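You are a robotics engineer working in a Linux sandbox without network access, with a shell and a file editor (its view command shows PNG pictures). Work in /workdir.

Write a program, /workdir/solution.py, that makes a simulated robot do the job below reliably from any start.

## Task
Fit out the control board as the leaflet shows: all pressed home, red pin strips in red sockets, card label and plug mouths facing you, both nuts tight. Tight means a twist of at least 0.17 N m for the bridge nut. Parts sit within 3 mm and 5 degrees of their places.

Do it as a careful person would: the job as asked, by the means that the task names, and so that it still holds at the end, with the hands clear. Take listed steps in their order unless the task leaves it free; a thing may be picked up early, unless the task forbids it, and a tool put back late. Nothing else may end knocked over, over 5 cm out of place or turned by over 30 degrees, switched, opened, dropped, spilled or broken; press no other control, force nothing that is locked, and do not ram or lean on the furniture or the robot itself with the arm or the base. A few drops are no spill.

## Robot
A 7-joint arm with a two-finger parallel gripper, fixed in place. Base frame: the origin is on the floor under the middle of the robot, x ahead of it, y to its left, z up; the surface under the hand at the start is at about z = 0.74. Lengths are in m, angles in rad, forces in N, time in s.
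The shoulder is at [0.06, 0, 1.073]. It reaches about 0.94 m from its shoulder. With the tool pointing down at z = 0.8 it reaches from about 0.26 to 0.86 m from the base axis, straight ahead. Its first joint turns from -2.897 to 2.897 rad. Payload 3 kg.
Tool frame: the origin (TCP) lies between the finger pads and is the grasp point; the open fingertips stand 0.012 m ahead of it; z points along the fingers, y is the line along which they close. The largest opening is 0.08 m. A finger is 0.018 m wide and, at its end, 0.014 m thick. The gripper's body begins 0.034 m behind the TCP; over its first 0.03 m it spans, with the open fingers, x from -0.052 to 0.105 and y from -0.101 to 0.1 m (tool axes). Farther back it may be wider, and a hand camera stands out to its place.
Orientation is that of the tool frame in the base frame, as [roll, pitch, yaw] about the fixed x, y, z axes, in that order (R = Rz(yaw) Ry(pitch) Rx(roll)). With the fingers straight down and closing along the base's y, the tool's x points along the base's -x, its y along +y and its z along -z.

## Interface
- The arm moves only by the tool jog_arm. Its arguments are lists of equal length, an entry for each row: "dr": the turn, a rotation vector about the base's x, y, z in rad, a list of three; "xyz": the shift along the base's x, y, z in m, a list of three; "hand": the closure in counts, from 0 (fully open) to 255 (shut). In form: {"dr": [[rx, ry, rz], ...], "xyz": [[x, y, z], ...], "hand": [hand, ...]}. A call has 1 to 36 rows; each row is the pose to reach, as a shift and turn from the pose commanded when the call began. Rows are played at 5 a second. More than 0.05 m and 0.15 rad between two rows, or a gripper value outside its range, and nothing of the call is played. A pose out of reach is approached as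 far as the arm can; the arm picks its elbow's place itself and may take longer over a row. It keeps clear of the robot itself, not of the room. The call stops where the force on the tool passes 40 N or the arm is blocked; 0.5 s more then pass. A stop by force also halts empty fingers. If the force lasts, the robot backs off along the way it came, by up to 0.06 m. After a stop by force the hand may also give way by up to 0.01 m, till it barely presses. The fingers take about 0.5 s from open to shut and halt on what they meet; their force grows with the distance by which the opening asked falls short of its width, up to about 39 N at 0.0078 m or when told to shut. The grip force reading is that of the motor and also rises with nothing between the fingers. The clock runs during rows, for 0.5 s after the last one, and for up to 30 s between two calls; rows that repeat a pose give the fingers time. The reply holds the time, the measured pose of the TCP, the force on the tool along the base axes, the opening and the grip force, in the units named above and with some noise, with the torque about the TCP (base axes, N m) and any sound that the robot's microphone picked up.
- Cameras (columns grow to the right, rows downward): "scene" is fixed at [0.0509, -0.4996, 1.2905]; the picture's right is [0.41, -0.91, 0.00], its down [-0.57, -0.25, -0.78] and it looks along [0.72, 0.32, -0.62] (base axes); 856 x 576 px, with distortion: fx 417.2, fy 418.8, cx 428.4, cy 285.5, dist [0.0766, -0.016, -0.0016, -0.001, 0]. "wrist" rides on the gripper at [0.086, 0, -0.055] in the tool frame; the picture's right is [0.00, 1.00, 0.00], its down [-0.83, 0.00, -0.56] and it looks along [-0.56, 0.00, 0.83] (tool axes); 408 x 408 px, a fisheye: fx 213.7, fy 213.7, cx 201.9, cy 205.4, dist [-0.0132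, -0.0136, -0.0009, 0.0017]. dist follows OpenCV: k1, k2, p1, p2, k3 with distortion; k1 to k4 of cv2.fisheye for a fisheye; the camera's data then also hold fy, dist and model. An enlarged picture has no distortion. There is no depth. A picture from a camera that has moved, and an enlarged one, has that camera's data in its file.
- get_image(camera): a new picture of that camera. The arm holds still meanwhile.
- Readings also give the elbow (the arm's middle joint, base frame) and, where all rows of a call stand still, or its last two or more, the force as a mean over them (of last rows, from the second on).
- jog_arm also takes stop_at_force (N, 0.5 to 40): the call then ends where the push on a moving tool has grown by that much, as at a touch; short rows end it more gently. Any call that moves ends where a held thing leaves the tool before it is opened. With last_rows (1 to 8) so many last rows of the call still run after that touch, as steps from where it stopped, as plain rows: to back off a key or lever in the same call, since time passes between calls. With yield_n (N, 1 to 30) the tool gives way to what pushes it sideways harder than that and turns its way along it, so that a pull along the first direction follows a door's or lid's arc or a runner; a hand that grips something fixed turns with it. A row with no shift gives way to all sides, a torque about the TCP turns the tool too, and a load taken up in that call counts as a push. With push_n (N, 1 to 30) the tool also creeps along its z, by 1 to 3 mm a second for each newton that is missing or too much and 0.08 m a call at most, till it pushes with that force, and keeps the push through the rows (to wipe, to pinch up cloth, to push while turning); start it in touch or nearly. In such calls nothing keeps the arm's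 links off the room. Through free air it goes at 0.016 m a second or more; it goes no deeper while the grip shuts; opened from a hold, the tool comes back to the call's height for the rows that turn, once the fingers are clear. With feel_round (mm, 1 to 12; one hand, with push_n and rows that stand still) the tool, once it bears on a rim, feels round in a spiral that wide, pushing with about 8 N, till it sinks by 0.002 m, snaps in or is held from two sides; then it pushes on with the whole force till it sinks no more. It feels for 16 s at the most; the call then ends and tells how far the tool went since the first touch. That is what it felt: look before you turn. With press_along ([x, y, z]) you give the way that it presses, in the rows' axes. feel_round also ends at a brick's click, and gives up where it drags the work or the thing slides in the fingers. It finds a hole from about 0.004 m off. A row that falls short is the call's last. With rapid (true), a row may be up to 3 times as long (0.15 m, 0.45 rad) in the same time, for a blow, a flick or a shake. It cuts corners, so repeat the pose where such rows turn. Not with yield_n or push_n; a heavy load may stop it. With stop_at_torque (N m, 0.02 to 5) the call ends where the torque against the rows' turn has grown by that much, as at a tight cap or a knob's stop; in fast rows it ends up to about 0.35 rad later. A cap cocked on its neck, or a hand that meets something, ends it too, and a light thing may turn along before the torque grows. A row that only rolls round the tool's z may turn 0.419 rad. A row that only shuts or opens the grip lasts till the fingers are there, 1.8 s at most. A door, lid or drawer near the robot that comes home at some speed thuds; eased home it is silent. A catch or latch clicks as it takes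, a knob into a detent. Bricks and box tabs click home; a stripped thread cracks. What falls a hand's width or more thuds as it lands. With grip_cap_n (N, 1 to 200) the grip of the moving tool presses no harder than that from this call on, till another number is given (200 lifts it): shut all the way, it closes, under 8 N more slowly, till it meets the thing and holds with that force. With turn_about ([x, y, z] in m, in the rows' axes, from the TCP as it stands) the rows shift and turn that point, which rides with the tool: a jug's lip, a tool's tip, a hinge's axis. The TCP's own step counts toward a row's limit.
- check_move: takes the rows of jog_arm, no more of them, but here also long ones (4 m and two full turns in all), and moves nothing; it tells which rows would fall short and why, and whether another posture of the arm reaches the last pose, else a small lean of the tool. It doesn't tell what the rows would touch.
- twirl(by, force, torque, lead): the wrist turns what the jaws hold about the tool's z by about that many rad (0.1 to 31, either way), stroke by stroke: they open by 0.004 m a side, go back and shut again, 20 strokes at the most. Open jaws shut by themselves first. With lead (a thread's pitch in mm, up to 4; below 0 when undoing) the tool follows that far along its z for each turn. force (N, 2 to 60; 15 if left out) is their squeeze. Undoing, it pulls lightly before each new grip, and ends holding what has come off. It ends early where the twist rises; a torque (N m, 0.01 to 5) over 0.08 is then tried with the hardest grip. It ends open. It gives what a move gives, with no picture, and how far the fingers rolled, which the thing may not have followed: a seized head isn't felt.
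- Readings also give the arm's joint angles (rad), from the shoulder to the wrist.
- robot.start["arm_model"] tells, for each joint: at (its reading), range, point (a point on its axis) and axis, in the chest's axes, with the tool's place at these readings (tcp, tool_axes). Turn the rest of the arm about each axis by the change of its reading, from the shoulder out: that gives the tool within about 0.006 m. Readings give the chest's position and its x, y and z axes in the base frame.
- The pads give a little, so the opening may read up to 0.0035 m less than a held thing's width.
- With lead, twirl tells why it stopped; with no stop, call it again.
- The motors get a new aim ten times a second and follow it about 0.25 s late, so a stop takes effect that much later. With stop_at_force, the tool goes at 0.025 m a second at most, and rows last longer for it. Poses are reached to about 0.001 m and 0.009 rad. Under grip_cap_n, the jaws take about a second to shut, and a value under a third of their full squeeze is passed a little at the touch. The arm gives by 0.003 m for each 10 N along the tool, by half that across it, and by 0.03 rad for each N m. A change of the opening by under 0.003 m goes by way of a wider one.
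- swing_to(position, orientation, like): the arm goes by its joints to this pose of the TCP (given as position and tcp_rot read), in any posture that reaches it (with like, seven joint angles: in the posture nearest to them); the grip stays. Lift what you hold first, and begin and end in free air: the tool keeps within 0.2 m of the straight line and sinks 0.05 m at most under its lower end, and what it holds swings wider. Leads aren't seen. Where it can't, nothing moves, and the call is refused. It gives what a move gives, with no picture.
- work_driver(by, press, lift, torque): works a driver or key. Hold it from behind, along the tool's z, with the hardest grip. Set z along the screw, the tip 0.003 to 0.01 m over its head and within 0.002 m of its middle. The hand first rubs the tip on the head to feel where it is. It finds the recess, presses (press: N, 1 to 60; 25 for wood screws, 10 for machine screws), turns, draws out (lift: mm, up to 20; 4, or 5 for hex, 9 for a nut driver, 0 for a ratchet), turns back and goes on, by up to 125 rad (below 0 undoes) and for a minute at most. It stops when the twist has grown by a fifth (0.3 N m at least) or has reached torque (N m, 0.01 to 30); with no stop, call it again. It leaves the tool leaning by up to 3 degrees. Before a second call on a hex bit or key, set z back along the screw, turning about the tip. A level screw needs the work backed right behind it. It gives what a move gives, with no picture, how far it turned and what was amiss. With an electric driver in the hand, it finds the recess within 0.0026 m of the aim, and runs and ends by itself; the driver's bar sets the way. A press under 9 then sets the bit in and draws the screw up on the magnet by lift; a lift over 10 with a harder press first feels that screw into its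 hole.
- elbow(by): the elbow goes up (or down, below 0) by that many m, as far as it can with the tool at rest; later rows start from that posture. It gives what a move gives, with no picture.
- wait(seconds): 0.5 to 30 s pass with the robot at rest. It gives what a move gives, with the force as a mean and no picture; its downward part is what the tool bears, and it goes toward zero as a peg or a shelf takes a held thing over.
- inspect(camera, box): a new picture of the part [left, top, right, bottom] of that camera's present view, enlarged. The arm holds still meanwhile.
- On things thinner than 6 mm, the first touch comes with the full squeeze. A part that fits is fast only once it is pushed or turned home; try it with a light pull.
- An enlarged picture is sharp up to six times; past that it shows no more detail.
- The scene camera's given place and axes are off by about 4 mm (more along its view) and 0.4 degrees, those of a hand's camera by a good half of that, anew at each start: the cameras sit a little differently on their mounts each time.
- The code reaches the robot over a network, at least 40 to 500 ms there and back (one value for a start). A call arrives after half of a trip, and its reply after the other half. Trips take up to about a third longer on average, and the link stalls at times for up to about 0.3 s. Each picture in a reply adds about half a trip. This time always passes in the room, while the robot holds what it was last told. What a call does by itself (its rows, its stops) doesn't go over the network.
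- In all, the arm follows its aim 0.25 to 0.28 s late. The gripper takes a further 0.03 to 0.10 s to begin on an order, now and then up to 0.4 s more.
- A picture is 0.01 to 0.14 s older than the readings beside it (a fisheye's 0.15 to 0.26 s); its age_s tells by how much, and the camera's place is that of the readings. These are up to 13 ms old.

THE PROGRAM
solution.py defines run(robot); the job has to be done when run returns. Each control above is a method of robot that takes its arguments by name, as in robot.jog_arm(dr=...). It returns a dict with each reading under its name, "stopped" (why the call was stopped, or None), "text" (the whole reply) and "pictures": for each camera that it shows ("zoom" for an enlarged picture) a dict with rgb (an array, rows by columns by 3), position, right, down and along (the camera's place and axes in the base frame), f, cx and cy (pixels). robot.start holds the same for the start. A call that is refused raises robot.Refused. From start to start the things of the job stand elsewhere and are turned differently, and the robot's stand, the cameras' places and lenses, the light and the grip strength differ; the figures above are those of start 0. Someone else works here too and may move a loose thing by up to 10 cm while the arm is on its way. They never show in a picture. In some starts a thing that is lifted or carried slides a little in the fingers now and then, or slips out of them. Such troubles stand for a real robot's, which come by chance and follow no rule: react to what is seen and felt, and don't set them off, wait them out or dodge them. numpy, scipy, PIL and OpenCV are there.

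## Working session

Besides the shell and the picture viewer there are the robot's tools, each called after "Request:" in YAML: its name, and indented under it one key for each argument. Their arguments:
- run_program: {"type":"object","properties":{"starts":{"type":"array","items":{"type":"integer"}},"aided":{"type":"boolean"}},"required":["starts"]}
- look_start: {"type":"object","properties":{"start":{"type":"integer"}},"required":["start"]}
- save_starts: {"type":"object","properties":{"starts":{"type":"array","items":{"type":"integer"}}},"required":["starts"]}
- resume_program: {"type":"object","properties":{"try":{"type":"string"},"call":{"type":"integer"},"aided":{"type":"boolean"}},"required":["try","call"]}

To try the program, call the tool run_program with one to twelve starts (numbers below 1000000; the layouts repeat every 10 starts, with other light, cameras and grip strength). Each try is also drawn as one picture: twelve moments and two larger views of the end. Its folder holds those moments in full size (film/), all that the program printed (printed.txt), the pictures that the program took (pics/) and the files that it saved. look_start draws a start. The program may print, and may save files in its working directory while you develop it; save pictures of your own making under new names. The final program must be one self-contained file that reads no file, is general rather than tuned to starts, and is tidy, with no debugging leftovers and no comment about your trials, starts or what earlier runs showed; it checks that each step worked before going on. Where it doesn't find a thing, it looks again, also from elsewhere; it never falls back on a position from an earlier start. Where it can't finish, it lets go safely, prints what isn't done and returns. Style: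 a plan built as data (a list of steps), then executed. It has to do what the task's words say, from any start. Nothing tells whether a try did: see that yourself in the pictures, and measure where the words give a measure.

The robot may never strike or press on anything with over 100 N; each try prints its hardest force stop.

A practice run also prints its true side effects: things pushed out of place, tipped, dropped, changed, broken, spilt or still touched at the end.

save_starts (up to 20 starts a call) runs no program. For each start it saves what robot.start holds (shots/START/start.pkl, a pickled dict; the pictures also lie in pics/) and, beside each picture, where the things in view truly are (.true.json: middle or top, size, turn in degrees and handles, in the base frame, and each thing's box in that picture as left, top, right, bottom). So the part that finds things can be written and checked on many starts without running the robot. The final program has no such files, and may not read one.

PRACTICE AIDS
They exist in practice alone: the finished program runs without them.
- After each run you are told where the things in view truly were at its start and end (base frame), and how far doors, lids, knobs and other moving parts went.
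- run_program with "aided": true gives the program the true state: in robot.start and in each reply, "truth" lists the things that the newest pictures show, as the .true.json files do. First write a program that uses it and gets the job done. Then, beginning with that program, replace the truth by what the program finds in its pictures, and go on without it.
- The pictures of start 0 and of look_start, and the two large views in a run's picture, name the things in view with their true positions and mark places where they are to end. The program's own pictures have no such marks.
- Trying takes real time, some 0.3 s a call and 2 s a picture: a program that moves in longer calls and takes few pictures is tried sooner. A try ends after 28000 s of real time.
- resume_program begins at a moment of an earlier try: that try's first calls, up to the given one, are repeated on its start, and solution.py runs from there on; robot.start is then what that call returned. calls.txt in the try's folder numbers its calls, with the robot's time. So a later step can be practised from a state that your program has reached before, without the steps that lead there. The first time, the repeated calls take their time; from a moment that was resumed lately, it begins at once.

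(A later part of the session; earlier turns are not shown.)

```bash
cd /workdir; cat src/50_arm.py src/55_look.py
```

```text
# ---------------------------------------------------------------- the arm's reach and bulk

WIDEST = 0.08
FINGER_POINTS = np.vstack([shell(PAD, 2.5 * MM)] + [shell(solid, 4 * MM) for solid in FINGER[1:]])
BODY_POINTS = np.vstack([shell(solid, 8 * MM) for solid in HAND] + [shell(WRIST, 16 * MM)])
BALL = sphere(60)


def downward(yaw, pitch=0):
    """The tool pointing down with its camera looking toward yaw; pitch leans the hand that way and lifts the camera."""
    return turn("z", yaw) @ turn("y", pitch) @ np.diag([-1.0, 1, -1])


def yaw_of(T):
    return heading(T[:3, 1]) - 90


def finger_points(least, most=0):
    """Points on the fingers as they move between two openings."""
    openings = np.linspace(least, most, int((most - least) / 0.028) + 2) if most > least else [least]
    return np.vstack([(FINGER_POINTS + [0, opening / 2, 0]) * [1, side, 1] for opening in openings for side in SIDES])


def hand_gap(T, heights, fingers):
    """How far the hand could sink before it touches something."""
    return min(heights.gap(apply(T, fingers), heights.near), heights.gap(apply(T, BODY_POINTS), heights.wide))


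class Chain:
    """The arm's joints."""

    def __init__(self, start):
        model, chest = start["arm_model"], pose(np.array(start["chest axes"]).T, start["chest position"])
        self.zero, (self.lo, self.hi) = np.array(model["at"]), np.array(model["range"]).T + [[0.1], [-0.1]]
        self.lo[3] = 0.65   # keeps the elbow from locking
        self.points, self.axes = apply(chest, model["point"]), unit(np.array(model["axis"]) @ chest[:3, :3].T)
        self.tool = chest @ pose(Rotation.from_matrix(np.array(model["tool_axes"]).T).as_matrix(), model["tcp"])
        self.wrist = apply(inverse(self.tool), self.points[5])
        self.stretch = norm(self.forward(np.r_[self.zero[:3], self.lo[3:]])[1][5] - self.points[1])

    def spare(self, goal):
        """How much of the arm's stretch a pose leaves unused."""
        shoulder = apply(inverse(goal), self.points[1])
        return self.stretch - np.hypot(norm(shoulder[:2]) - norm(self.wrist[:2]), shoulder[2] - self.wrist[2])

    def forward(self, q):
        """The tool's pose, and each joint's point and axis."""
        R, shift, (points, axes) = np.eye(3), np.zeros(3), np.empty((2, 7, 3))
        for k in range(7):
            points[k], axes[k] = R @ self.points[k] + shift, R @ self.axes[k]
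            R = R @ rotmat(self.axes[k] * (q[k] - self.zero[k]))
            shift = points[k] - R @ self.points[k]
        return pose(R, shift) @ self.tool, points, axes

    def solve(self, goal, q):
        """Joint angles near q for a pose, with the elbow as upright as may be, and the error that is left."""
        weight = np.array([1, 1, 1, 0.25, 0.25, 0.25])
        for k in range(40):
            T, points, axes = self.forward(q)
            error = np.r_[goal[:3, 3] - T[:3, 3], rotvec(goal[:3, :3] @ T[:3, :3].T)] * weight
            J = np.c_[np.cross(axes, T[:3, 3] - points), axes].T * weight[:, None]
            pull, free = -q * [0, 0, 0.7, 0, 0.05, 0, 0] * (k < 20), np.ones(7)
            for _ in range(3):
                part = J * free
                step = pull * free + part.T @ np.linalg.solve(part @ part.T + 1e-4 * np.eye(6), error - part @ pull)
                stuck = ((q <= self.lo) & (step < 0)) | ((q >= self.hi) & (step > 0))
                if not stuck.any():
                    break
                free[stuck] = 0
            q = np.clip(q + step * min(1, 0.4 / (np.abs(step).max() + 1e-9)), self.lo, self.hi)
            if np.abs(step).max() < 2e-3:
                break
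        return q, norm(error)

    def posture(self, goal, margin=0.0):
        """Easy joint angles for a pose, or None; the margin keeps the wrist's roll and the elbow's swivel off their limits."""
        azimuth = np.radians(heading(goal[:3, 3] - self.points[0]))
        middle = (self.lo[6] + self.hi[6]) / 2
        roll = middle + wrapped(azimuth - np.radians(yaw_of(goal)) - middle, 2 * np.pi)
        for seed in (roll, 2 * middle - roll) if abs(roll - middle) > 2.2 else (roll,):
            q, error = self.solve(goal, np.clip([azimuth, 0.4, 0, 2, 0, 0.8, seed], self.lo, self.hi))
            if error < MM and abs(q[2]) < 0.65 - margin and self.lo[6] + margin <= q[6] <= self.hi[6] - margin:
                return q
        return None

    def bulk(self, q):
        """Points on the forearm and the wrist."""
        _, points, axes = self.forward(q)
        middles = [*np.linspace(points[3], points[4], 6), *(points[5] + 0.065 * side * axes[5] for side in SIDES)]
        return (np.array(middles)[:, None] + 0.06 * BALL).reshape(-1, 3)

    def reaches(self, goal, heights):
        q = self.posture(goal, margin=0.14)
        return q is not None and heights.gap(self.bulk(q), heights.wide) > 0


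# ---------------------------------------------------------------- driving the arm

ROW_SHIFT, ROW_TURN, SWING_HEIGHT = 0.04, 7, 0.16


def straight(A, B, step=ROW_SHIFT):
    count = int(max(norm(B[:3, 3] - A[:3, 3]) / step, degrees_apart(A, B) / ROW_TURN)) + 1
    return [blend(A, B, k / count) for k in range(1, count + 1)]


class Arm:
    """Drives the arm. The tool lands a little beside its aim, anew each time, so the aim is kept track of apart."""

    def __init__(self, robot, world):
        self.robot, self.world, self.reading = robot, world, robot.start
        self.chain, self.camera = Chain(robot.start), Camera(robot.start["pictures"]["wrist"], self.T)
        self.aim, self.landings = self.T, 0     # the commanded pose, and the number of readings that it rests on
        self.asked = self.opening               # the opening that the hand is told to keep
        self.load = None                        # the thing in the hand, with its pose in the tool's frame
        self.sounds = ""

    @property
    def T(self):
        return pose(Rotation.from_euler("xyz", self.reading["tcp_rot"]).as_matrix(), self.reading["position"])

    @property
    def q(self):
        return np.array(self.reading["joint angles"])

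    @property
    def opening(self):
        return self.reading["opening"]

    @property
    def force(self):
        return np.array(self.reading.get("mean force", self.reading["ft_force"]))

    def heed(self, reply, aim=None):
        """Take in the reply to a move, with the aim that it left if that is known; says why it was stopped, if it was."""
        self.reading, self.sounds = reply, self.sounds + str(reply.get("heard", ""))
        self.aim, self.landings = (self.T, 0) if aim is None or reply["stopped"] else (aim, self.landings)
        return reply["stopped"]

    def jog(self, rows, **options):
        """Play poses as rows, in as many calls as that takes; says why it was stopped, if it was."""
        plain, start = "push_n" not in options, self.aim
        calm = len(rows) > 1 and np.allclose(rows[-1], rows[-2])
        while rows:
            aim = self.aim
            count = next((k for k, row in enumerate(rows) if k == 36 or degrees_apart(row, aim) > 140), len(rows))
            if degrees_apart(rows[0], aim) > 8.5 or norm(rows[0][:3, 3] - aim[:3, 3]) > 0.049:
                return "the arm fell short"
            try:
                reply = self.robot.jog_arm(
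                    xyz=[(row[:3, 3] - aim[:3, 3]).tolist() for row in rows[:count]],
                    dr=[rotvec(row[:3, :3] @ aim[:3, :3].T).tolist() for row in rows[:count]],
                    hand=[int(round(255 * np.clip(1 - self.asked / WIDEST, 0, 1)))] * count, **options)
            except self.robot.Refused as refusal:
                return f"refused: {refusal}"
            if stopped := self.heed(reply, rows[count - 1] if plain else None):
                return stopped
            if norm((self.T - self.aim)[:3, 3]) > 6 * MM + 0.4 * MM * norm(self.force) or degrees_apart(self.T, self.aim) > 3:
                self.heed(dict(reply, heard=""))
                return "the arm fell short"
            rows = rows[count:]
        if plain and calm and norm((self.aim - start)[:3, 3]) > MM and norm(self.force) < 2:
            self.landings += 1
            self.aim = blend(self.aim, self.T, max(1 / self.landings, 0.25))
        return None

    def play(self, rows, **options):
        if stopped := self.jog(rows, **options):
            raise Trouble(stopped)

    def rest(self, rows, **options):
        self.play([self.aim] * rows, **options)

    def plumb(self, goal, step=2.5 * MM):
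        """Rows straight up or down to a pose."""
        height = self.aim[2, 3] - goal[2, 3]
        return [shifted(goal, z * UP) for z in np.linspace(height, 0, int(abs(height) / step) + 2)[1:]] + [goal] * 2

    def rise(self, height):
        self.play(self.plumb(shifted(self.aim, height * UP), 4 * MM))

    def open_to(self, opening):
        self.asked = opening
        self.rest(3)

    def push(self, force, rows, **options):
        """Bear straight down with a force."""
        self.rest(rows, push_n=force, press_along=[0, 0, -1], **options)

    def swing(self, goal, q):
        angles = Rotation.from_matrix(goal[:3, :3]).as_euler("xyz")
        try:
            reply = self.robot.swing_to(position=goal[:3, 3].tolist(), orientation=angles.tolist(), like=q.tolist())
        except self.robot.Refused:
            return
        if stopped := self.heed(reply):
            raise Trouble(stopped)
        self.play(straight(self.aim, shifted(goal, 2 * MM * UP)) + [shifted(goal, 2 * MM * UP)] * 2)

    def outline(self):
        """Points on the hand and on what it holds."""
        points = [finger_points(self.opening, self.asked)[::5], BODY_POINTS]
        if self.load:
            points.append(apply(self.load.T, self.load.kind.shape.cloud[::3]))
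        return np.vstack(points)

    def ways(self, goal):
        """Ways to a pose, the lowest first: rows up and across, the joint angles there, and rows in and down."""
        start, base, level = self.aim, self.chain.points[0], self.world.level
        short = norm((goal - start)[:2, 3]) < 0.2 and degrees_apart(start, goal) < 20 and abs(self.q[2]) < 0.4
        for height, radius in itertools.product((0.05, 0.09, 0.13)[:3 * short] + (0.17, 0.22, 0.29, 0.36), (1, 0.6, 0.45)):
            z = max(level + height, min(start[2, 3], goal[2, 3]))
            ups = [shifted(T, max(z - T[2, 3], 0) * UP) for T in (start, goal)]
            outs = [(T[:3, 3] - base) * [1, 1, 0] for T in ups]
            a, b = [shifted(T, -unit(out) * max(norm(out) - radius, 0)) for T, out in zip(ups, outs)]
            if not short and self.world.heights().gap(apply(b, BODY_POINTS), self.world.heights().far) < 0.09:
                continue
            qa, qb = self.chain.solve(a, self.q)[0], self.chain.posture(b)
            if qb is None:
                continue
            turns = [self.chain.forward(qa + share * (qb - qa))[0] for share in np.linspace(0, 1, 9)]
            count = int(max(norm((b - a)[:3, 3]) / ROW_SHIFT, 8 * max(map(degrees_apart, turns, turns[1:])) / ROW_TURN)) + 1
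            across = [pose(self.chain.forward(qa + k / count * (qb - qa))[0][:3, :3], a[:3, 3] + k / count * (b - a)[:3, 3])
                      for k in range(1, count)]
            out = straight(start, ups[0]) + [ups[0]] + straight(ups[0], a) + across + [b]
            yield out, qb, straight(b, ups[1]) + [ups[1]] + straight(ups[1], goal, ROW_SHIFT / 2), out[len(straight(start, ups[0])):] + straight(b, ups[1])

    def travel(self, goal):
        """Go to a pose by the lowest way that keeps well clear of everything."""
        heights, points = self.world.heights(), self.outline()
        way = next((way for grown in (heights.far, heights.wide) for way in self.ways(goal)
                    if all(heights.gap(apply(T, points), grown) > 5 * MM for T in way[3])), None)
        if way is None:
            raise Trouble("no clear way for the arm")
        out, q, down, _ = way
        stopped = self.jog(out)
        if stopped and "short" not in stopped:
            raise Trouble(stopped)
        if np.abs(self.q - q).max() > 0.35 and out[-1][2, 3] > self.world.level + SWING_HEIGHT:
            sweep = [self.chain.forward(self.q + share * (q - self.q))[0] for share in np.linspace(0, 1, 12)]
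            if all(heights.gap(apply(T, points), heights.far) > 0.035 for T in sweep):
                self.swing(out[-1], q)
        if norm((self.T - out[-1])[:3, 3]) > 0.015 or degrees_apart(self.T, out[-1]) > 3:
            raise Trouble("the arm fell short")
        self.play([row for row in down if norm((row - out[-1])[:3, 3]) > MM] + [goal] * 2)

    def wide_view(self):
        picture = self.robot.get_image(camera="wrist")["pictures"]["wrist"]
        return View(self.camera.undistorted(picture), self.camera, self.opening)

    def close_view(self, point, radius=32 * MM):
        reply = self.robot.inspect(camera="wrist", box=self.camera.box(self.T, point, radius))
        return View(reply["pictures"]["zoom"], self.camera, self.opening)


# ---------------------------------------------------------------- looking round

KIT = [BLUE_DRIVER] * 4 + [GOLD_DRIVER] * 2 + FUSES + [PLUG] * 3 + [STICK, CARD, RADIO, RELAY, NUT, NUT]
SURVEY_HEIGHT, TILE = 0.36, 0.23
CALIBRATION_STOPS = [  # the hand's yaw and pitch; the azimuth, slant and length of the line of sight
    (0, 0, 50, 36, 0.25), (0, 0, -50, 36, 0.25), (0, 25, 0, 15, 0.16), (0, 0, 0, 44, 0.19),
    (90, 0, 45, 32, 0.22), (160, 20, 160, 15, 0.25), (-90, 0, -45, 32, 0.22)]


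@dataclass(eq=False)
class Place:
    """A point that is to be seen closely from several sides."""
    point: np.ndarray
    views: list = field(default_factory=list)
    wanted: int = 2
    radius: float = 32 * MM


def merged(points, reach=19 * MM):
    """One point for each huddle of points."""
    huddles = []
    for point in points:
        near = next((huddle for huddle in huddles if norm((np.mean(huddle, 0) - point)[:2]) < reach), None)
        if near is None:
            huddles.append([point])
        else:
            near.append(point)
    return [np.mean(huddle, 0) for huddle in huddles]


class Lookout:
    """Keeps the world in step with what the wrist camera shows."""

    def __init__(self, arm):
        self.arm, self.world, self.camera = arm, arm.world, arm.camera
        self.surveys, self.calibrated = 0, False

    def missing(self):
        kinds = KIT + [BRIDGE]
        for thing in self.world.loose + self.world.fitted:
            kinds.remove(thing.kind)
        return kinds

    def aimed(self, R, point, azimuth, slant, distance):
        """The tool's pose for a line of sight that falls on a point, slanting from the vertical toward an azimuth."""
        sight = np.sin(np.radians(slant)) * bearing(azimuth) - np.cos(np.radians(slant)) * UP
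        return pose(R, point - distance * sight - R @ self.camera.mount[:3, 3])

    def roomy(self, T):
        heights = self.world.heights()
        return heights.gap(apply(T, self.arm.outline()), heights.far) > 10 * MM and self.arm.chain.reaches(T, heights)

    def sweep(self):
        """Wide views and enlarged tiles of the whole table, each time from somewhat elsewhere."""
        offset = np.array([(0, 0), (0.07, 0.07), (0.03, -0.07)][self.surveys % 3])
        self.surveys += 1
        wide, tiles, side = [], [], np.sign(self.arm.T[1, 3] + 1e-9)
        for x, rows, way in ((0.40, (0.39, 0.62), side), (0.62, (0.85,), -side)):
            for y in way * TILE * np.array([2, 0, -2]):
                stop = offset + (x, 0.9 * y)
                self.arm.travel(pose(downward(0), (*(stop * min(0.745 / norm(stop), 1)), self.world.level + SURVEY_HEIGHT)))
                wide.append(self.arm.wide_view())
                tiles += [self.arm.close_view(np.array([row, y + k * TILE / 2, self.world.level]), 0.56 * TILE)
                          for row in rows for k in SIDES]
        return wide, tiles

    def feel_level(self, tiles):
        """Learn the table's height by a light touch where it is bare."""
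        arm, world = self.arm, self.world
        avoid = [point for view in tiles for point, _ in strays(view, world.things, world.table, world.level)]
        spot = next(world.free_spots(avoid=avoid), None)
        if spot is None:
            raise Trouble("no bare spot on the table")
        arm.asked = 0
        arm.travel(pose(downward(0), spot + (FINGERTIP + 12 * MM) * UP))
        if not arm.jog(arm.plumb(shifted(arm.aim, -25 * MM * UP), MM), stop_at_force=3):
            raise Trouble("the table isn't where it seems to be")
        arm.play(arm.plumb(shifted(arm.aim, -2 * MM * UP), 0.7 * MM))
        world.level = arm.T[2, 3] - FINGERTIP
        arm.rise(0.05)
        arm.asked = WIDEST

    def calibrate(self):
        """Learn the camera's mounting errors from views of the board from all round."""
        board, views = self.world.fixtures[BOARD], []
        board.T[2, 3] = self.world.level
        for yaw, pitch, azimuth, slant, distance in CALIBRATION_STOPS:
            stops = (self.aimed(downward(yaw, pitch), board.T[:3, 3], azimuth, slant, distance + more) for more in (0, 0.05, 0.1))
            stop = next(filter(self.roomy, stops), None)
            if stop is not None:
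                self.arm.travel(stop)
                views += [self.arm.close_view(apply(board.T, [0.055 * k, 0, 0.015]), 0.045) for k in SIDES]
        for spreads in (2 * ROUGH, 1.4 * ROUGH, ROUGH, FINE):
            board.T = fit_camera(self.camera, BOARD.shape, board.T, views, spreads)
        self.calibrated = board.exact = match(BOARD.shape, board.T, views).edges > 0.7
        if not board.exact:
            raise Trouble("the camera's views of the board don't agree")

    @staticmethod
    def has_moved(fixture, T, tiles):
        """Whether a fixture is rather at a new pose than at its old one."""
        shape = fixture.kind.shape
        if norm(apply(T, shape.corners) - apply(fixture.T, shape.corners)).max() < 2.5 * MM:
            return False
        return match(shape, T, tiles).score > match(shape, fit(shape, fixture.T, tiles, FINE[:3], ON_TABLE), tiles).score

    def refit_fixtures(self, wide, tiles):
        """Find the board, trays and leaflet, or follow them where they are still about in place."""
        world = self.world
        plan = colour_plan(wide + tiles, world.level + 10 * MM)
        if not self.calibrated:
            world.table = table_outline(plan)
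        for kind, seen in find_fixtures(plan, world.table, wide, tiles, world.level).items():
            known = world.fixtures.get(kind)
            if not seen and not known:
                raise Trouble(f"the {kind.name} isn't in sight")
            if seen and (not known or self.has_moved(known, seen.T, tiles)):
                world.place(kind, seen.T)
        world.place(LEAFLET_FOOT, foot_of(world.fixtures[LEAFLET], world.level).T)
        if not self.calibrated:
            self.feel_level(tiles)
            self.calibrate()
            for view in wide + tiles:
                view.correct()
        elif not world.fixtures[BOARD].exact:
            world.place(BOARD, fit(BOARD.shape, world.fixtures[BOARD].T, tiles, ROUGH, ON_TABLE))
            self.examine(world.fixtures[BOARD])
        for kind in (DRIVER_TRAY, FITTINGS_TRAY, LEAFLET):
            T = world.fixtures[kind].T
            T = shifted(T, (world.level + 7 * MM * (kind is LEAFLET) - T[2, 3]) * UP)
            world.place(kind, fit(kind.shape, T, tiles, ROUGH, ON_TABLE), exact=True)

    def survey(self, hints=()):
        """Look over the whole table, closely at the hinted points, and bring the list of loose things up to date."""
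        world = self.world
        self.arm.asked = WIDEST
        wide, tiles = self.sweep()
        if not world.fixtures:
            self.camera.cast = colour_cast(tiles)
        self.refit_fixtures(wide, tiles)
        world.loose = [thing for thing in world.loose if self.still_there(thing, tiles)]
        if BRIDGE in self.missing():
            found = find_bridge(tiles, world.things, world.level)
            if found:
                world.loose.append(Thing(BRIDGE, found.T))
        tried = []
        while set(self.missing()) - {BRIDGE}:
            points = [point for view in tiles for point, _ in strays(view, world.things, world.table, world.level)]
            points = [np.r_[point[:2], world.floor(point) + 9 * MM] for point in points]
            points = [apply(T, kind.shape.middle - depth * UP) for kind in (CARD, STICK) if kind in self.missing()
                      for T, depth in world.holders(kind)] + [*hints, *points]
            points = merged([point for point in points if all(norm((point - other)[:2]) > 10 * MM for other in tried)])
            if not points:
                break
            tried += points
            places = [Place(point) for point in points]
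            self.take_stock(places)
            tiles += [view for place in places for view in place.views]
        for tray_thing in (world.fixtures[DRIVER_TRAY], world.fixtures[FITTINGS_TRAY]):
            tray_thing.T = fit(tray_thing.kind.shape, tray_thing.T, tiles, FINE[:3], ON_TABLE)

    def still_there(self, thing, tiles):
        showing = [view for view in tiles if view.inside(thing.middle)]
        matches = [match(thing.kind.shape, thing.T, [view], self.world.screens(thing.middle, thing)) for view in showing]
        return any(m.edges > 0.3 and m.colour > 0.5 for m in matches)

    def serves(self, T, place, heights):
        """Whether the camera would see a place well from there, and from a new side."""
        eye = T @ self.camera.mount
        sight = place.point - eye[:3, 3]
        if not (0.15 < norm(sight) < 0.3 and 20 < degrees_between(sight, -UP) < 50):
            return False
        if degrees_between(sight, eye[:3, 2]) > 38 or (sight @ T[:3, 2]) < -sight @ T[:3, 0]:
            return False
        if any(degrees_between(sight, place.point - view.eye) < 36 for view in place.views):
            return False
        return heights.gap(place.point - np.outer(np.arange(12, 150, 3) * MM, unit(sight))) > 4 * MM

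    def vantage(self, place, places, heights):
        """A pose from which to see a place and as many of the others as may be, and the places that it serves."""
        here = self.arm.T
        for pitch, distance in ((0, 0.215), (-20, 0.24), (-35, 0.28), (20, 0.26)):
            stops = []
            for yaw in (yaw_of(here), 0, 60, -60, 120, -120, 180):
                for aside, slant in itertools.product((-60, -35, 0, 35, 60), (28, 40, 48)):
                    T = self.aimed(downward(yaw, pitch), place.point, yaw + aside, slant, distance)
                    if self.serves(T, place, heights):
                        served = [other for other in places if self.serves(T, other, heights)]
                        effort = 3 * norm((T - here)[:3, 3]) + degrees_apart(T, here) / 45 + abs(wrapped(yaw)) / 200
                        stops.append((effort - len(served) + abs(slant - 42) / 20, T, served))
            for _, T, served in sorted(stops, key=lambda stop: stop[0]):
                if self.roomy(T):
                    return T, served
        return None, []

    def look_at(self, places, *without):
        """Give each place its close views, sharing the stops."""
        heights = self.world.heights(*without)
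        while places := [place for place in places if len(place.views) < place.wanted]:
            first = min(places, key=lambda place: norm(place.point - self.arm.T[:3, 3]))
            stop, served = self.vantage(first, places, heights)
            if stop is None:
                first.wanted = len(first.views)
                continue
            self.arm.travel(stop)
            for place in served:
                place.views.append(self.arm.close_view(place.point, place.radius))

    def examine(self, thing):
        """Fix the pose of the bridge or the board by close views of both its ends."""
        shape = thing.kind.shape
        places = [Place(apply(thing.T, [0.075 * side, 0, 0.012]), radius=0.05) for side in SIDES]
        self.look_at(places, thing)
        views = [view for place in places for view in place.views]
        screens = [screen for place in places for screen in self.world.screens(place.point, thing)]
        give = ON_TABLE if thing.kind is BOARD else FREE
        T = polished(shape, fit(shape, thing.T, views, 1.5 * ROUGH, give, screens=screens), views, screens, give)
        if match(shape, T, views, screens).edges < 0.68:
            if thing in self.world.loose:
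                self.world.loose.remove(thing)
            raise Trouble(f"the {thing.kind.name} isn't where it was")
        if thing.kind is BOARD:
            self.world.place(BOARD, T, exact=True)
        else:
            thing.T, thing.exact, thing.views = T, True, views

    def sits_right(self, thing):
        """Whether a thing that was just let go shows in its place; a doubtful first view is followed by two more."""
        shape, screens = thing.kind.shape, self.world.screens(thing.middle, thing)
        place = Place(thing.middle, radius=min(shape.radius + 12 * MM, 0.06))
        if norm(self.arm.T[:3, 3] - place.point) < 0.08:
            place.views.append(self.arm.close_view(place.point, place.radius))
        for place.wanted, give in ((1, SEATED), (3, FREE)):
            self.look_at([place], thing)
            T = fit(shape, thing.T, place.views, np.r_[ROUGH[3:], FINE], give, screens=screens)
            if (match(shape, T, place.views, screens).fair and degrees_apart(T, thing.T) < 3
                    and norm(apply(T, shape.middle) - thing.middle) < 2 * MM):
                return True
        return False

    def take_stock(self, places):
        """Look closely at places and add what lies there to the loose things; doubtful ones get more views."""
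        world, found = self.world, []
        for last in (False, False, True):
            self.look_at(places)
            doubtful = []
            for place in places:
                if len(place.views) < 2 or any(norm(thing.middle - place.point) < 12 * MM for _, thing in found):
                    continue
                matches = world.identify(set(self.missing()) - {BRIDGE}, place.point, place.views)
                if not matches or not matches[0][1].fair:
                    continue
                kind, best = matches[0]
                if best.good or last and best.edges > 0.6 and best.lead > 10:
                    found.append((best, Thing(kind, best.T, True, place.views)))
                else:
                    place.point, place.wanted = apply(best.T, kind.shape.middle), len(place.views) + 1
                    doubtful.append(place)
            places = doubtful
        for _, thing in sorted(found, key=lambda item: -item[0].score / item[0].views):
            if thing.kind in self.missing() and not any(overlap(thing, other) for other in world.loose + world.fitted):
                world.loose.append(thing)
```

Request:
run_program:
  starts: [20,21,24,25,26,27,28,29]
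  aided: true

```text
start 20: the program ran to its end; ended at 3378 s after 1346 calls; force stops 0; side effects: none; picture: runs/031_start20/film.png
truly, at the start (base frame, m): control board middle [0.656, 0.012, 0.77], turned -86.0 degrees; fan bridge middle [0.581, 0.283, 0.761], turned -90.0 degrees; blue stepper driver middle [0.41, 0.199, 0.751], turned -41.0 degrees; blue stepper driver middle [0.881, 0.336, 0.751], turned 78.0 degrees; blue stepper driver middle [0.473, 0.019, 0.751], turned 152.0 degrees; blue stepper driver middle [0.634, 0.207, 0.755], turned 162.0 degrees; gold stepper driver middle [0.433, 0.237, 0.751], turned 89.0 degrees; gold stepper driver middle [0.865, 0.287, 0.751], turned -120.0 degrees; red fuse middle [0.48, -0.031, 0.742], turned 152.0 degrees; blue fuse middle [0.734, -0.468, 0.742], turned -102.0 degrees; yellow fuse middle [0.723, -0.147, 0.742], turned 52.0 degrees; terminal plug middle [0.549, -0.486, 0.751], turned 134.0 degrees; terminal plug middle [0.851, -0.255, 0.751], turned 130.0 degrees; terminal plug middle [0.556, -0.205, 0.755], turned 89.0 degrees; plug-in relay middle [0.441, -0.206, 0.755], turned 69.0 degrees; radio module middle [0.523, 0.099, 0.748], turned -159.0 degrees
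truly, at the end (base frame, m): control board middle [0.657, 0.013, 0.77], turned -87.0 degrees; fan bridge middle [0.697, 0.016, 0.79], turned 92.0 degrees; blue stepper driver middle [0.693, 0.09, 0.765], turned -87.0 degrees; red fuse middle [0.648, 0.103, 0.764], turned -87.0 degrees; blue fuse middle [0.65, 0.07, 0.764], turned 93.0 degrees; yellow fuse middle [0.652, 0.035, 0.764], turned -87.0 degrees; terminal plug middle [0.606, 0.101, 0.764], turned -87.0 degrees; terminal plug middle [0.61, 0.033, 0.764], turned -87.0 degrees; terminal plug middle [0.608, 0.067, 0.764], turned -87.0 degrees; plug-in relay middle [0.613, -0.004, 0.768], turned 93.0 degrees; radio module middle [0.617, -0.044, 0.763], turned -87.0 degrees; memory card middle [0.659, -0.075, 0.768], turned -87.0 degrees; memory stick middle [0.615, -0.083, 0.772], turned -87.0 degrees; bridge nut middle [0.691, 0.121, 0.793], turned -31.0 degrees; bridge nut middle [0.702, -0.09, 0.793], turned 167.0 degrees; control board fittings tray middle [0.647, -0.287, 0.748], turned -90.0 degrees
blue driver: the grip on the blue driver failed
blue driver: stopped in row 26: the held thing left the tool; the commanded pose is now the measured one
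plug: the plug isn't where it was
nut: the nut isn't where it was
nut: stopped in row 14: the held thing left the tool; the commanded pose is now the measured one
nut: not in sight
The board is fitted out.
423 MB 3378 s 435 cpu 374 pics

start 21: the program ran to its end; ended at 3651 s after 1504 calls; force stops 1, the hardest at 40 N; side effects: none; picture: runs/031_start21/film.png
truly, at the start (base frame, m): control board middle [0.646, 0.061, 0.77], turned -92.0 degrees; fan bridge middle [0.581, 0.333, 0.761], turned -90.0 degrees; blue stepper driver middle [0.829, 0.296, 0.751], turned 89.0 degrees; blue stepper driver middle [0.768, -0.011, 0.751], turned -17.0 degrees; blue stepper driver middle [0.531, 0.112, 0.751], turned -144.0 degrees; blue stepper driver middle [0.395, 0.245, 0.751], turned 150.0 degrees; gold stepper driver middle [0.754, 0.471, 0.751], turned -13.0 degrees; gold stepper driver middle [0.507, 0.424, 0.75], turned -161.0 degrees; red fuse middle [0.476, -0.273, 0.742], turned -118.0 degrees; blue fuse middle [0.708, -0.241, 0.746], turned -67.0 degrees; yellow fuse middle [0.542, -0.14, 0.746], turned 93.0 degrees; terminal plug middle [0.472, 0.083, 0.751], turned -174.0 degrees; terminal plug middle [0.479, -0.008, 0.751], turned 103.0 degrees; terminal plug middle [0.77, -0.074, 0.751], turned 33.0 degrees; plug-in relay middle [0.79, -0.309, 0.755], turned -64.0 degrees; radio module middle [0.732, -0.42, 0.748], turned -138.0 degrees
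truly, at the end (base frame, m): control board middle [0.646, 0.061, 0.77], turned -92.0 degrees; fan bridge middle [0.687, 0.06, 0.79], turned 88.0 degrees; gold stepper driver middle [0.683, -0.015, 0.765], turned -92.0 degrees; red fuse middle [0.726, 0.336, 0.755], turned 90.0 degrees; blue fuse middle [0.644, 0.117, 0.764], turned 88.0 degrees; yellow fuse middle [0.643, 0.083, 0.764], turned 88.0 degrees; terminal plug middle [0.603, 0.119, 0.764], turned -92.0 degrees; terminal plug middle [0.604, 0.153, 0.764], turned -92.0 degrees; terminal plug middle [0.601, 0.085, 0.764], turned -92.0 degrees; plug-in relay middle [0.602, 0.047, 0.768], turned 88.0 degrees; radio module middle [0.602, 0.008, 0.763], turned -92.0 degrees; memory card middle [0.641, -0.027, 0.768], turned -92.0 degrees; memory stick middle [0.597, -0.031, 0.772], turned -92.0 degrees; bridge nut middle [0.682, -0.046, 0.793], turned 60.0 degrees; bridge nut middle [0.69, 0.166, 0.793], turned -157.0 degrees; control board fittings tray middle [0.652, -0.237, 0.748], turned -90.0 degrees
red fuse: something is in the hand's way: stopped in row 10: the force on the tool changed by as much as was asked; the commanded pose now lies on the row's line, as far along as the tool got
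red fuse: the red fuse doesn't go in
red fuse: the red fuse doesn't go in
SKIPPED red fuse
memory card: stopped in row 1: the force on the tool passed its limit at 40 N (the readings are from after the stop); the commanded pose is now the measured one
The board is fitted out.
411 MB 3650 s 405 cpu 355 pics

start 24: the program ran to its end; ended at 3479 s after 1607 calls; force stops 0; side effects: none; picture: runs/031_start24/film.png
truly, at the start (base frame, m): control board middle [0.684, 0.051, 0.77], turned -90.0 degrees; fan bridge middle [0.546, 0.304, 0.76], turned -87.0 degrees; blue stepper driver middle [0.735, 0.231, 0.755], turned 53.0 degrees; blue stepper driver middle [0.867, 0.355, 0.751], turned 33.0 degrees; blue stepper driver middle [0.82, 0.323, 0.751], turned -42.0 degrees; blue stepper driver middle [0.702, 0.536, 0.751], turned 61.0 degrees; gold stepper driver middle [0.536, 0.111, 0.751], turned 140.0 degrees; gold stepper driver middle [0.687, 0.296, 0.755], turned -143.0 degrees; red fuse middle [0.731, -0.09, 0.742], turned 96.0 degrees; blue fuse middle [0.505, 0.012, 0.742], turned -122.0 degrees; yellow fuse middle [0.546, -0.055, 0.742], turned -34.0 degrees; terminal plug middle [0.438, -0.015, 0.751], turned 130.0 degrees; terminal plug middle [0.617, -0.143, 0.75], turned -92.0 degrees; terminal plug middle [0.678, -0.144, 0.755], turned -120.0 degrees; plug-in relay middle [0.648, -0.409, 0.748], turned -178.0 degrees; radio module middle [0.478, -0.39, 0.748], turned -71.0 degrees
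truly, at the end (base frame, m): control board middle [0.685, 0.05, 0.77], turned -91.0 degrees; fan bridge middle [0.725, 0.049, 0.79], turned 89.0 degrees; gold stepper driver middle [0.725, -0.026, 0.765], turned -91.0 degrees; red fuse middle [0.682, 0.139, 0.764], turned 89.0 degrees; blue fuse middle [0.682, 0.106, 0.764], turned 89.0 degrees; yellow fuse middle [0.682, 0.072, 0.764], turned 89.0 degrees; terminal plug middle [0.64, 0.106, 0.764], turned -90.0 degrees; terminal plug middle [0.64, 0.072, 0.764], turned -90.0 degrees; terminal plug middle [0.64, 0.14, 0.764], turned -91.0 degrees; plug-in relay middle [0.641, 0.034, 0.768], turned 89.0 degrees; radio module middle [0.643, -0.005, 0.763], turned -90.0 degrees; memory card middle [0.683, -0.039, 0.768], turned -90.0 degrees; memory stick middle [0.639, -0.044, 0.772], turned -91.0 degrees; bridge nut middle [0.724, -0.057, 0.793], turned -98.0 degrees; bridge nut middle [0.726, 0.155, 0.793], turned 79.0 degrees; control board fittings tray middle [0.654, -0.237, 0.748], turned -90.0 degrees
blue driver: the grip on the blue driver failed
blue driver: not in sight
blue driver: not in sight
blue driver: not in sight
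blue driver: not in sight
blue driver: not in sight
blue driver: not in sight
blue driver: not in sight
blue driver: not in sight
blue driver: not in sight
blue driver: not in sight
blue driver: not in sight
SKIPPED blue driver
blue fuse: the blue fuse isn't where it was
The board is fitted out.
428 MB 3478 s 503 cpu 543 pics

start 25: the program ran to its end; ended at 3246 s after 1336 calls; force stops 1, the hardest at 40 N; side effects: none; picture: runs/031_start25/film.png
truly, at the start (base frame, m): control board middle [0.662, 0.053, 0.77], turned 88.0 degrees; fan bridge middle [0.518, 0.411, 0.759], turned -45.0 degrees; blue stepper driver middle [0.453, 0.206, 0.751], turned -79.0 degrees; blue stepper driver middle [0.809, 0.287, 0.751], turned 172.0 degrees; blue stepper driver middle [0.747, 0.441, 0.755], turned 73.0 degrees; blue stepper driver middle [0.653, 0.398, 0.751], turned -160.0 degrees; gold stepper driver middle [0.784, 0.195, 0.751], turned 125.0 degrees; gold stepper driver middle [0.849, 0.357, 0.751], turned 159.0 degrees; red fuse middle [0.534, 0.032, 0.742], turned 158.0 degrees; blue fuse middle [0.55, -0.384, 0.742], turned -179.0 degrees; yellow fuse middle [0.791, -0.224, 0.742], turned -175.0 degrees; terminal plug middle [0.541, -0.336, 0.755], turned -80.0 degrees; terminal plug middle [0.46, -0.017, 0.751], turned 19.0 degrees; terminal plug middle [0.614, -0.265, 0.755], turned -53.0 degrees; plug-in relay middle [0.511, -0.189, 0.755], turned -29.0 degrees; radio module middle [0.732, -0.327, 0.752], turned -91.0 degrees
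truly, at the end (base frame, m): control board middle [0.658, 0.05, 0.77], turned 86.0 degrees; fan bridge middle [0.618, 0.052, 0.79], turned -93.0 degrees; red fuse middle [0.656, -0.039, 0.764], turned -94.0 degrees; blue fuse middle [0.659, -0.005, 0.764], turned -94.0 degrees; yellow fuse middle [0.661, 0.029, 0.764], turned -94.0 degrees; terminal plug middle [0.698, -0.042, 0.764], turned 86.0 degrees; terminal plug middle [0.701, -0.008, 0.764], turned 86.0 degrees; terminal plug middle [0.703, 0.026, 0.764], turned 86.0 degrees; plug-in relay middle [0.703, 0.064, 0.768], turned -94.0 degrees; radio module middle [0.703, 0.103, 0.763], turned 86.0 degrees; memory card middle [0.666, 0.138, 0.768], turned 86.0 degrees; memory stick middle [0.71, 0.142, 0.772], turned -93.0 degrees; bridge nut middle [0.612, -0.053, 0.793], turned -89.0 degrees; bridge nut middle [0.625, 0.159, 0.793], turned -22.0 degrees; control board parts tray middle [0.647, 0.353, 0.747], turned -88.0 degrees; control board leaflet middle [0.912, 0.025, 0.873], turned -90.0 degrees
blue driver: stopped in row 7: the held thing left the tool; the commanded pose is now the measured one
red fuse: stopped in row 1: the force on the tool passed its limit at 40 N (the readings are from after the stop); the commanded pose is now the measured one
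The board is fitted out.
401 MB 3245 s 293 cpu 293 pics

start 26: the program ran to its end; ended at 3603 s after 1435 calls; force stops 3, the hardest at 40 N; side effects: none; picture: runs/031_start26/film.png
truly, at the start (base frame, m): control board middle [0.519, -0.033, 0.77], turned 4.0 degrees; fan bridge middle [0.506, 0.216, 0.754], turned -89.0 degrees; blue stepper driver middle [0.83, 0.312, 0.751], turned 131.0 degrees; blue stepper driver middle [0.742, -0.007, 0.751], turned 14.0 degrees; blue stepper driver middle [0.749, 0.114, 0.751], turned -155.0 degrees; blue stepper driver middle [0.718, 0.166, 0.757], turned -22.0 degrees; gold stepper driver middle [0.594, 0.234, 0.755], turned -134.0 degrees; gold stepper driver middle [0.622, 0.375, 0.755], turned -173.0 degrees; red fuse middle [0.719, 0.051, 0.742], turned 98.0 degrees; blue fuse middle [0.767, -0.245, 0.742], turned -173.0 degrees; yellow fuse middle [0.718, -0.147, 0.742], turned -94.0 degrees; terminal plug middle [0.523, -0.38, 0.755], turned -57.0 degrees; terminal plug middle [0.659, 0.08, 0.751], turned -112.0 degrees; terminal plug middle [0.667, -0.307, 0.755], turned 176.0 degrees; plug-in relay middle [0.64, 0.125, 0.755], turned -41.0 degrees; radio module middle [0.512, -0.235, 0.753], turned 104.0 degrees
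truly, at the end (base frame, m): control board middle [0.514, -0.03, 0.77], turned 2.0 degrees; fan bridge middle [0.512, 0.011, 0.79], turned -178.0 degrees; blue stepper driver middle [0.438, 0.008, 0.765], turned 2.0 degrees; blue stepper driver middle [0.498, 0.01, 0.765], turned 2.0 degrees; blue stepper driver middle [0.468, 0.009, 0.765], turned 2.0 degrees; red fuse middle [0.425, -0.037, 0.764], turned -178.0 degrees; blue fuse middle [0.459, -0.036, 0.764], turned -178.0 degrees; yellow fuse middle [0.493, -0.034, 0.764], turned -178.0 degrees; terminal plug middle [0.46, -0.077, 0.764], turned 2.0 degrees; terminal plug middle [0.494, -0.076, 0.764], turned 2.0 degrees; terminal plug middle [0.426, -0.079, 0.764], turned 2.0 degrees; plug-in relay middle [0.532, -0.073, 0.768], turned -178.0 degrees; radio module middle [0.57, -0.07, 0.763], turned 2.0 degrees; memory card middle [0.602, -0.028, 0.768], turned 2.0 degrees; memory stick middle [0.61, -0.072, 0.772], turned -178.0 degrees; bridge nut middle [0.618, 0.014, 0.793], turned 62.0 degrees
blue driver: stopped in row 1: the force on the tool passed its limit at 40 N (the readings are from after the stop); the commanded pose is now the measured one
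red fuse: stopped in row 1: the force on the tool passed its limit at 40 N (the readings are from after the stop); the commanded pose is now the measured one
red fuse: the red fuse isn't where it was
yellow fuse: stopped in row 1: the force on the tool passed its limit at 40 N (the readings are from after the stop); the commanded pose is now the measured one
plug: the plug isn't where it was
The board is fitted out.
415 MB 3603 s 374 cpu 383 pics

start 27: the program ran to its end; ended at 2909 s after 1235 calls; force stops 0; side effects: none; picture: runs/031_start27/film.png
truly, at the start (base frame, m): control board middle [0.578, 0.009, 0.77], turned -166.0 degrees; fan bridge middle [0.543, 0.258, 0.76], turned -61.0 degrees; blue stepper driver middle [0.789, 0.334, 0.751], turned 133.0 degrees; blue stepper driver middle [0.722, 0.472, 0.751], turned 33.0 degrees; blue stepper driver middle [0.747, 0.144, 0.751], turned -115.0 degrees; blue stepper driver middle [0.705, 0.373, 0.755], turned 49.0 degrees; gold stepper driver middle [0.609, 0.393, 0.755], turned 2.0 degrees; gold stepper driver middle [0.787, 0.114, 0.751], turned -87.0 degrees; red fuse middle [0.686, -0.184, 0.746], turned -180.0 degrees; blue fuse middle [0.642, -0.353, 0.746], turned -40.0 degrees; yellow fuse middle [0.627, -0.178, 0.746], turned 69.0 degrees; terminal plug middle [0.69, -0.219, 0.755], turned -59.0 degrees; terminal plug middle [0.766, -0.286, 0.755], turned -118.0 degrees; terminal plug middle [0.664, -0.145, 0.751], turned 156.0 degrees; plug-in relay middle [0.684, -0.495, 0.755], turned -116.0 degrees; radio module middle [0.545, -0.178, 0.752], turned -164.0 degrees
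truly, at the end (base frame, m): control board middle [0.578, 0.008, 0.77], turned -166.0 degrees; fan bridge middle [0.589, -0.031, 0.79], turned -166.0 degrees; red fuse middle [0.665, 0.033, 0.764], turned 14.0 degrees; blue fuse middle [0.632, 0.025, 0.764], turned 14.0 degrees; yellow fuse middle [0.599, 0.017, 0.764], turned 14.0 degrees; terminal plug middle [0.655, 0.074, 0.764], turned -166.0 degrees; terminal plug middle [0.589, 0.058, 0.764], turned -166.0 degrees; terminal plug middle [0.622, 0.066, 0.764], turned -166.0 degrees; plug-in relay middle [0.552, 0.047, 0.768], turned 14.0 degrees; radio module middle [0.515, 0.036, 0.763], turned -166.0 degrees; memory card middle [0.492, -0.011, 0.768], turned -167.0 degrees; memory stick middle [0.476, 0.03, 0.772], turned -166.0 degrees; bridge nut middle [0.485, -0.056, 0.793], turned 100.0 degrees; bridge nut middle [0.691, -0.006, 0.793], turned -114.0 degrees; control board fittings tray middle [0.652, -0.287, 0.748], turned -90.0 degrees; control board leaflet middle [0.908, -0.002, 0.873], turned -90.0 degrees
blue driver: the blue driver isn't where it was
memory card: the memory card isn't where it was
The board is fitted out.
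413 MB 2909 s 299 cpu 336 pics

start 28: the program ran to its end; ended at 3218 s after 1368 calls; force stops 0; side effects: none; picture: runs/031_start28/film.png
truly, at the start (base frame, m): control board middle [0.633, 0.094, 0.77], turned -86.0 degrees; fan bridge middle [0.537, 0.381, 0.759], turned -119.0 degrees; blue stepper driver middle [0.747, 0.344, 0.755], turned 68.0 degrees; blue stepper driver middle [0.44, 0.139, 0.751], turned 72.0 degrees; blue stepper driver middle [0.758, 0.146, 0.751], turned 72.0 degrees; blue stepper driver middle [0.765, 0.304, 0.755], turned 114.0 degrees; gold stepper driver middle [0.66, 0.277, 0.755], turned -19.0 degrees; gold stepper driver middle [0.462, 0.234, 0.751], turned 109.0 degrees; red fuse middle [0.551, -0.295, 0.746], turned 98.0 degrees; blue fuse middle [0.703, -0.112, 0.746], turned -119.0 degrees; yellow fuse middle [0.771, 0.107, 0.742], turned 6.0 degrees; terminal plug middle [0.457, -0.095, 0.751], turned -42.0 degrees; terminal plug middle [0.873, -0.23, 0.751], turned 42.0 degrees; terminal plug middle [0.707, -0.357, 0.751], turned 95.0 degrees; plug-in relay middle [0.8, -0.179, 0.755], turned -114.0 degrees; radio module middle [0.41, -0.073, 0.748], turned 152.0 degrees
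truly, at the end (base frame, m): control board middle [0.634, 0.093, 0.77], turned -90.0 degrees; fan bridge middle [0.674, 0.094, 0.79], turned 90.0 degrees; red fuse middle [0.63, 0.183, 0.764], turned -90.0 degrees; blue fuse middle [0.63, 0.149, 0.764], turned 90.0 degrees; yellow fuse middle [0.63, 0.115, 0.764], turned 90.0 degrees; terminal plug middle [0.588, 0.183, 0.765], turned -90.0 degrees; terminal plug middle [0.588, 0.115, 0.764], turned -90.0 degrees; terminal plug middle [0.588, 0.149, 0.765], turned -90.0 degrees; plug-in relay middle [0.59, 0.077, 0.768], turned 90.0 degrees; radio module middle [0.592, 0.038, 0.763], turned -90.0 degrees; memory card middle [0.632, 0.005, 0.768], turned -90.0 degrees; memory stick middle [0.588, -0.001, 0.772], turned -90.0 degrees; bridge nut middle [0.674, -0.013, 0.793], turned -80.0 degrees; bridge nut middle [0.674, 0.199, 0.793], turned -116.0 degrees; control board fittings tray middle [0.652, -0.187, 0.748], turned -90.0 degrees; control board leaflet middle [0.908, 0.098, 0.873], turned -90.0 degrees
nut: it doesn't come tight
nut: no clear way for the arm
nut: not in sight
nut: not in sight
nut: no clear way for the arm
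nut: not in sight
nut: not in sight
SKIPPED nut
The board is fitted out.
415 MB 3218 s 373 cpu 368 pics

start 29: the program ran to its end; ended at 3702 s after 1813 calls; force stops 0; side effects: none; picture: runs/031_start29/film.png
truly, at the start (base frame, m): control board middle [0.661, 0.048, 0.77], turned -90.0 degrees; fan bridge middle [0.469, 0.402, 0.747], turned -98.0 degrees; blue stepper driver middle [0.728, 0.435, 0.755], turned -22.0 degrees; blue stepper driver middle [0.568, 0.356, 0.755], turned 66.0 degrees; blue stepper driver middle [0.66, 0.345, 0.755], turned 91.0 degrees; blue stepper driver middle [0.716, 0.393, 0.755], turned 77.0 degrees; gold stepper driver middle [0.655, 0.383, 0.755], turned 97.0 degrees; gold stepper driver middle [0.495, 0.087, 0.751], turned 136.0 degrees; red fuse middle [0.865, -0.275, 0.742], turned 24.0 degrees; blue fuse middle [0.536, -0.29, 0.75], turned 91.0 degrees; yellow fuse middle [0.694, -0.277, 0.746], turned -83.0 degrees; terminal plug middle [0.618, -0.138, 0.755], turned -69.0 degrees; terminal plug middle [0.559, 0.054, 0.751], turned 92.0 degrees; terminal plug middle [0.771, -0.076, 0.751], turned 61.0 degrees; plug-in relay middle [0.508, -0.131, 0.755], turned 153.0 degrees; radio module middle [0.745, -0.388, 0.75], turned -4.0 degrees
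truly, at the end (base frame, m): control board middle [0.662, 0.048, 0.77], turned -90.0 degrees; fan bridge middle [0.469, 0.402, 0.747], turned -99.0 degrees; blue stepper driver middle [0.702, 0.123, 0.765], turned -90.0 degrees; blue stepper driver middle [0.702, 0.033, 0.765], turned -90.0 degrees; blue stepper driver middle [0.702, 0.093, 0.765], turned -90.0 degrees; blue stepper driver middle [0.702, 0.063, 0.765], turned -90.0 degrees; gold stepper driver middle [0.702, -0.027, 0.765], turned -90.0 degrees; gold stepper driver middle [0.702, 0.003, 0.765], turned -90.0 degrees; red fuse middle [0.658, 0.138, 0.764], turned 90.0 degrees; blue fuse middle [0.43, 0.001, 0.742], turned 98.0 degrees; yellow fuse middle [0.341, -0.358, 0.742], turned 0.0 degrees; terminal plug middle [0.616, 0.138, 0.764], turned -90.0 degrees; terminal plug middle [0.616, 0.104, 0.764], turned -90.0 degrees; terminal plug middle [0.616, 0.07, 0.764], turned -90.0 degrees; plug-in relay middle [0.508, -0.131, 0.755], turned 153.0 degrees; memory card middle [0.582, -0.267, 0.76], turned -90.0 degrees
use: something is in the hand's way: stopped in row 10: the force on the tool changed by as much as was asked; the commanded pose now lies on the row's line, as far along as the tool got
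blue fuse: the blue fuse doesn't go in
SKIPPED blue fuse
yellow fuse: the yellow fuse doesn't go in
yellow fuse: something is in the hand's way: stopped in row 10: the force on the tool changed by as much as was asked; the commanded pose now lies on the row's line, as far along as the tool got
yellow fuse: the yellow fuse doesn't go in
yellow fuse: the yellow fuse doesn't go in
SKIPPED yellow fuse
Traceback (most recent call last):
  File "solution.py", line 2575, in run
    try: _run(Spy(robot))
         ~~~~^^^^^^^^^^^^
  File "solution.py", line 2472, in run
    if not job.carry_out(step):
           ~~~~~~~~~~~~~^^^^^^
  File "solution.py", line 2373, in carry_out
    if self.advance(step):
       ~~~~~~~~~~~~^^^^^^
  File "solution.py", line 2624, in advance
    return _advance(self, step)
  File "solution.py", line 2413, in advance
    self.finish(Thing(step.kind, move.goal, True))
    ~~~~~~~~~~~^^^^^^^^^^^^^^^^^^^^^^^^^^^^^^^^^^^
  File "solution.py", line 2448, in finish
    if not self.made_fast(thing):
           ~~~~~~~~~~~~~~^^^^^^^
  File "solution.py", line 2463, in made_fast
    home = handler.press_top(thing)
  File "solution.py", line 2629, in press_top
    try: return _top(self, t)
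                ~~~~^^^^^^^^^
  File "solution.py", line 2551, in new
    try: r = old(self, *a, **k)
             ~~~^^^^^^^^^^^^^^^
  File "solution.py", line 2264, in press_top
    tool = self.come_down_on(top, heading(thing.T[:3, 0]), 0)
  File "solution.py", line 2254, in come_down_on
    arm.play(straight(arm.aim, above, 8 * MM))
    ~~~~~~~~^^^^^^^^^^^^^^^^^^^^^^^^^^^^^^^^^^
  File "solution.py", line 1388, in play
    if stopped := self.jog(rows, **options):
                  ~~~~~~~~^^^^^^^^^^^^^^^^^
  File "solution.py", line 1370, in jog
    reply = self.robot.jog_arm(
  File "solution.py", line 2570, in g
    if r.get('clock', 0) > DEV.get('limit', 1e9): raise SystemError('time limit')
                                                  ^^^^^^^^^^^^^^^^^^^^^^^^^^^^^^^
SystemError: time limit
421 MB 3700 s 460 cpu 474 pics
```

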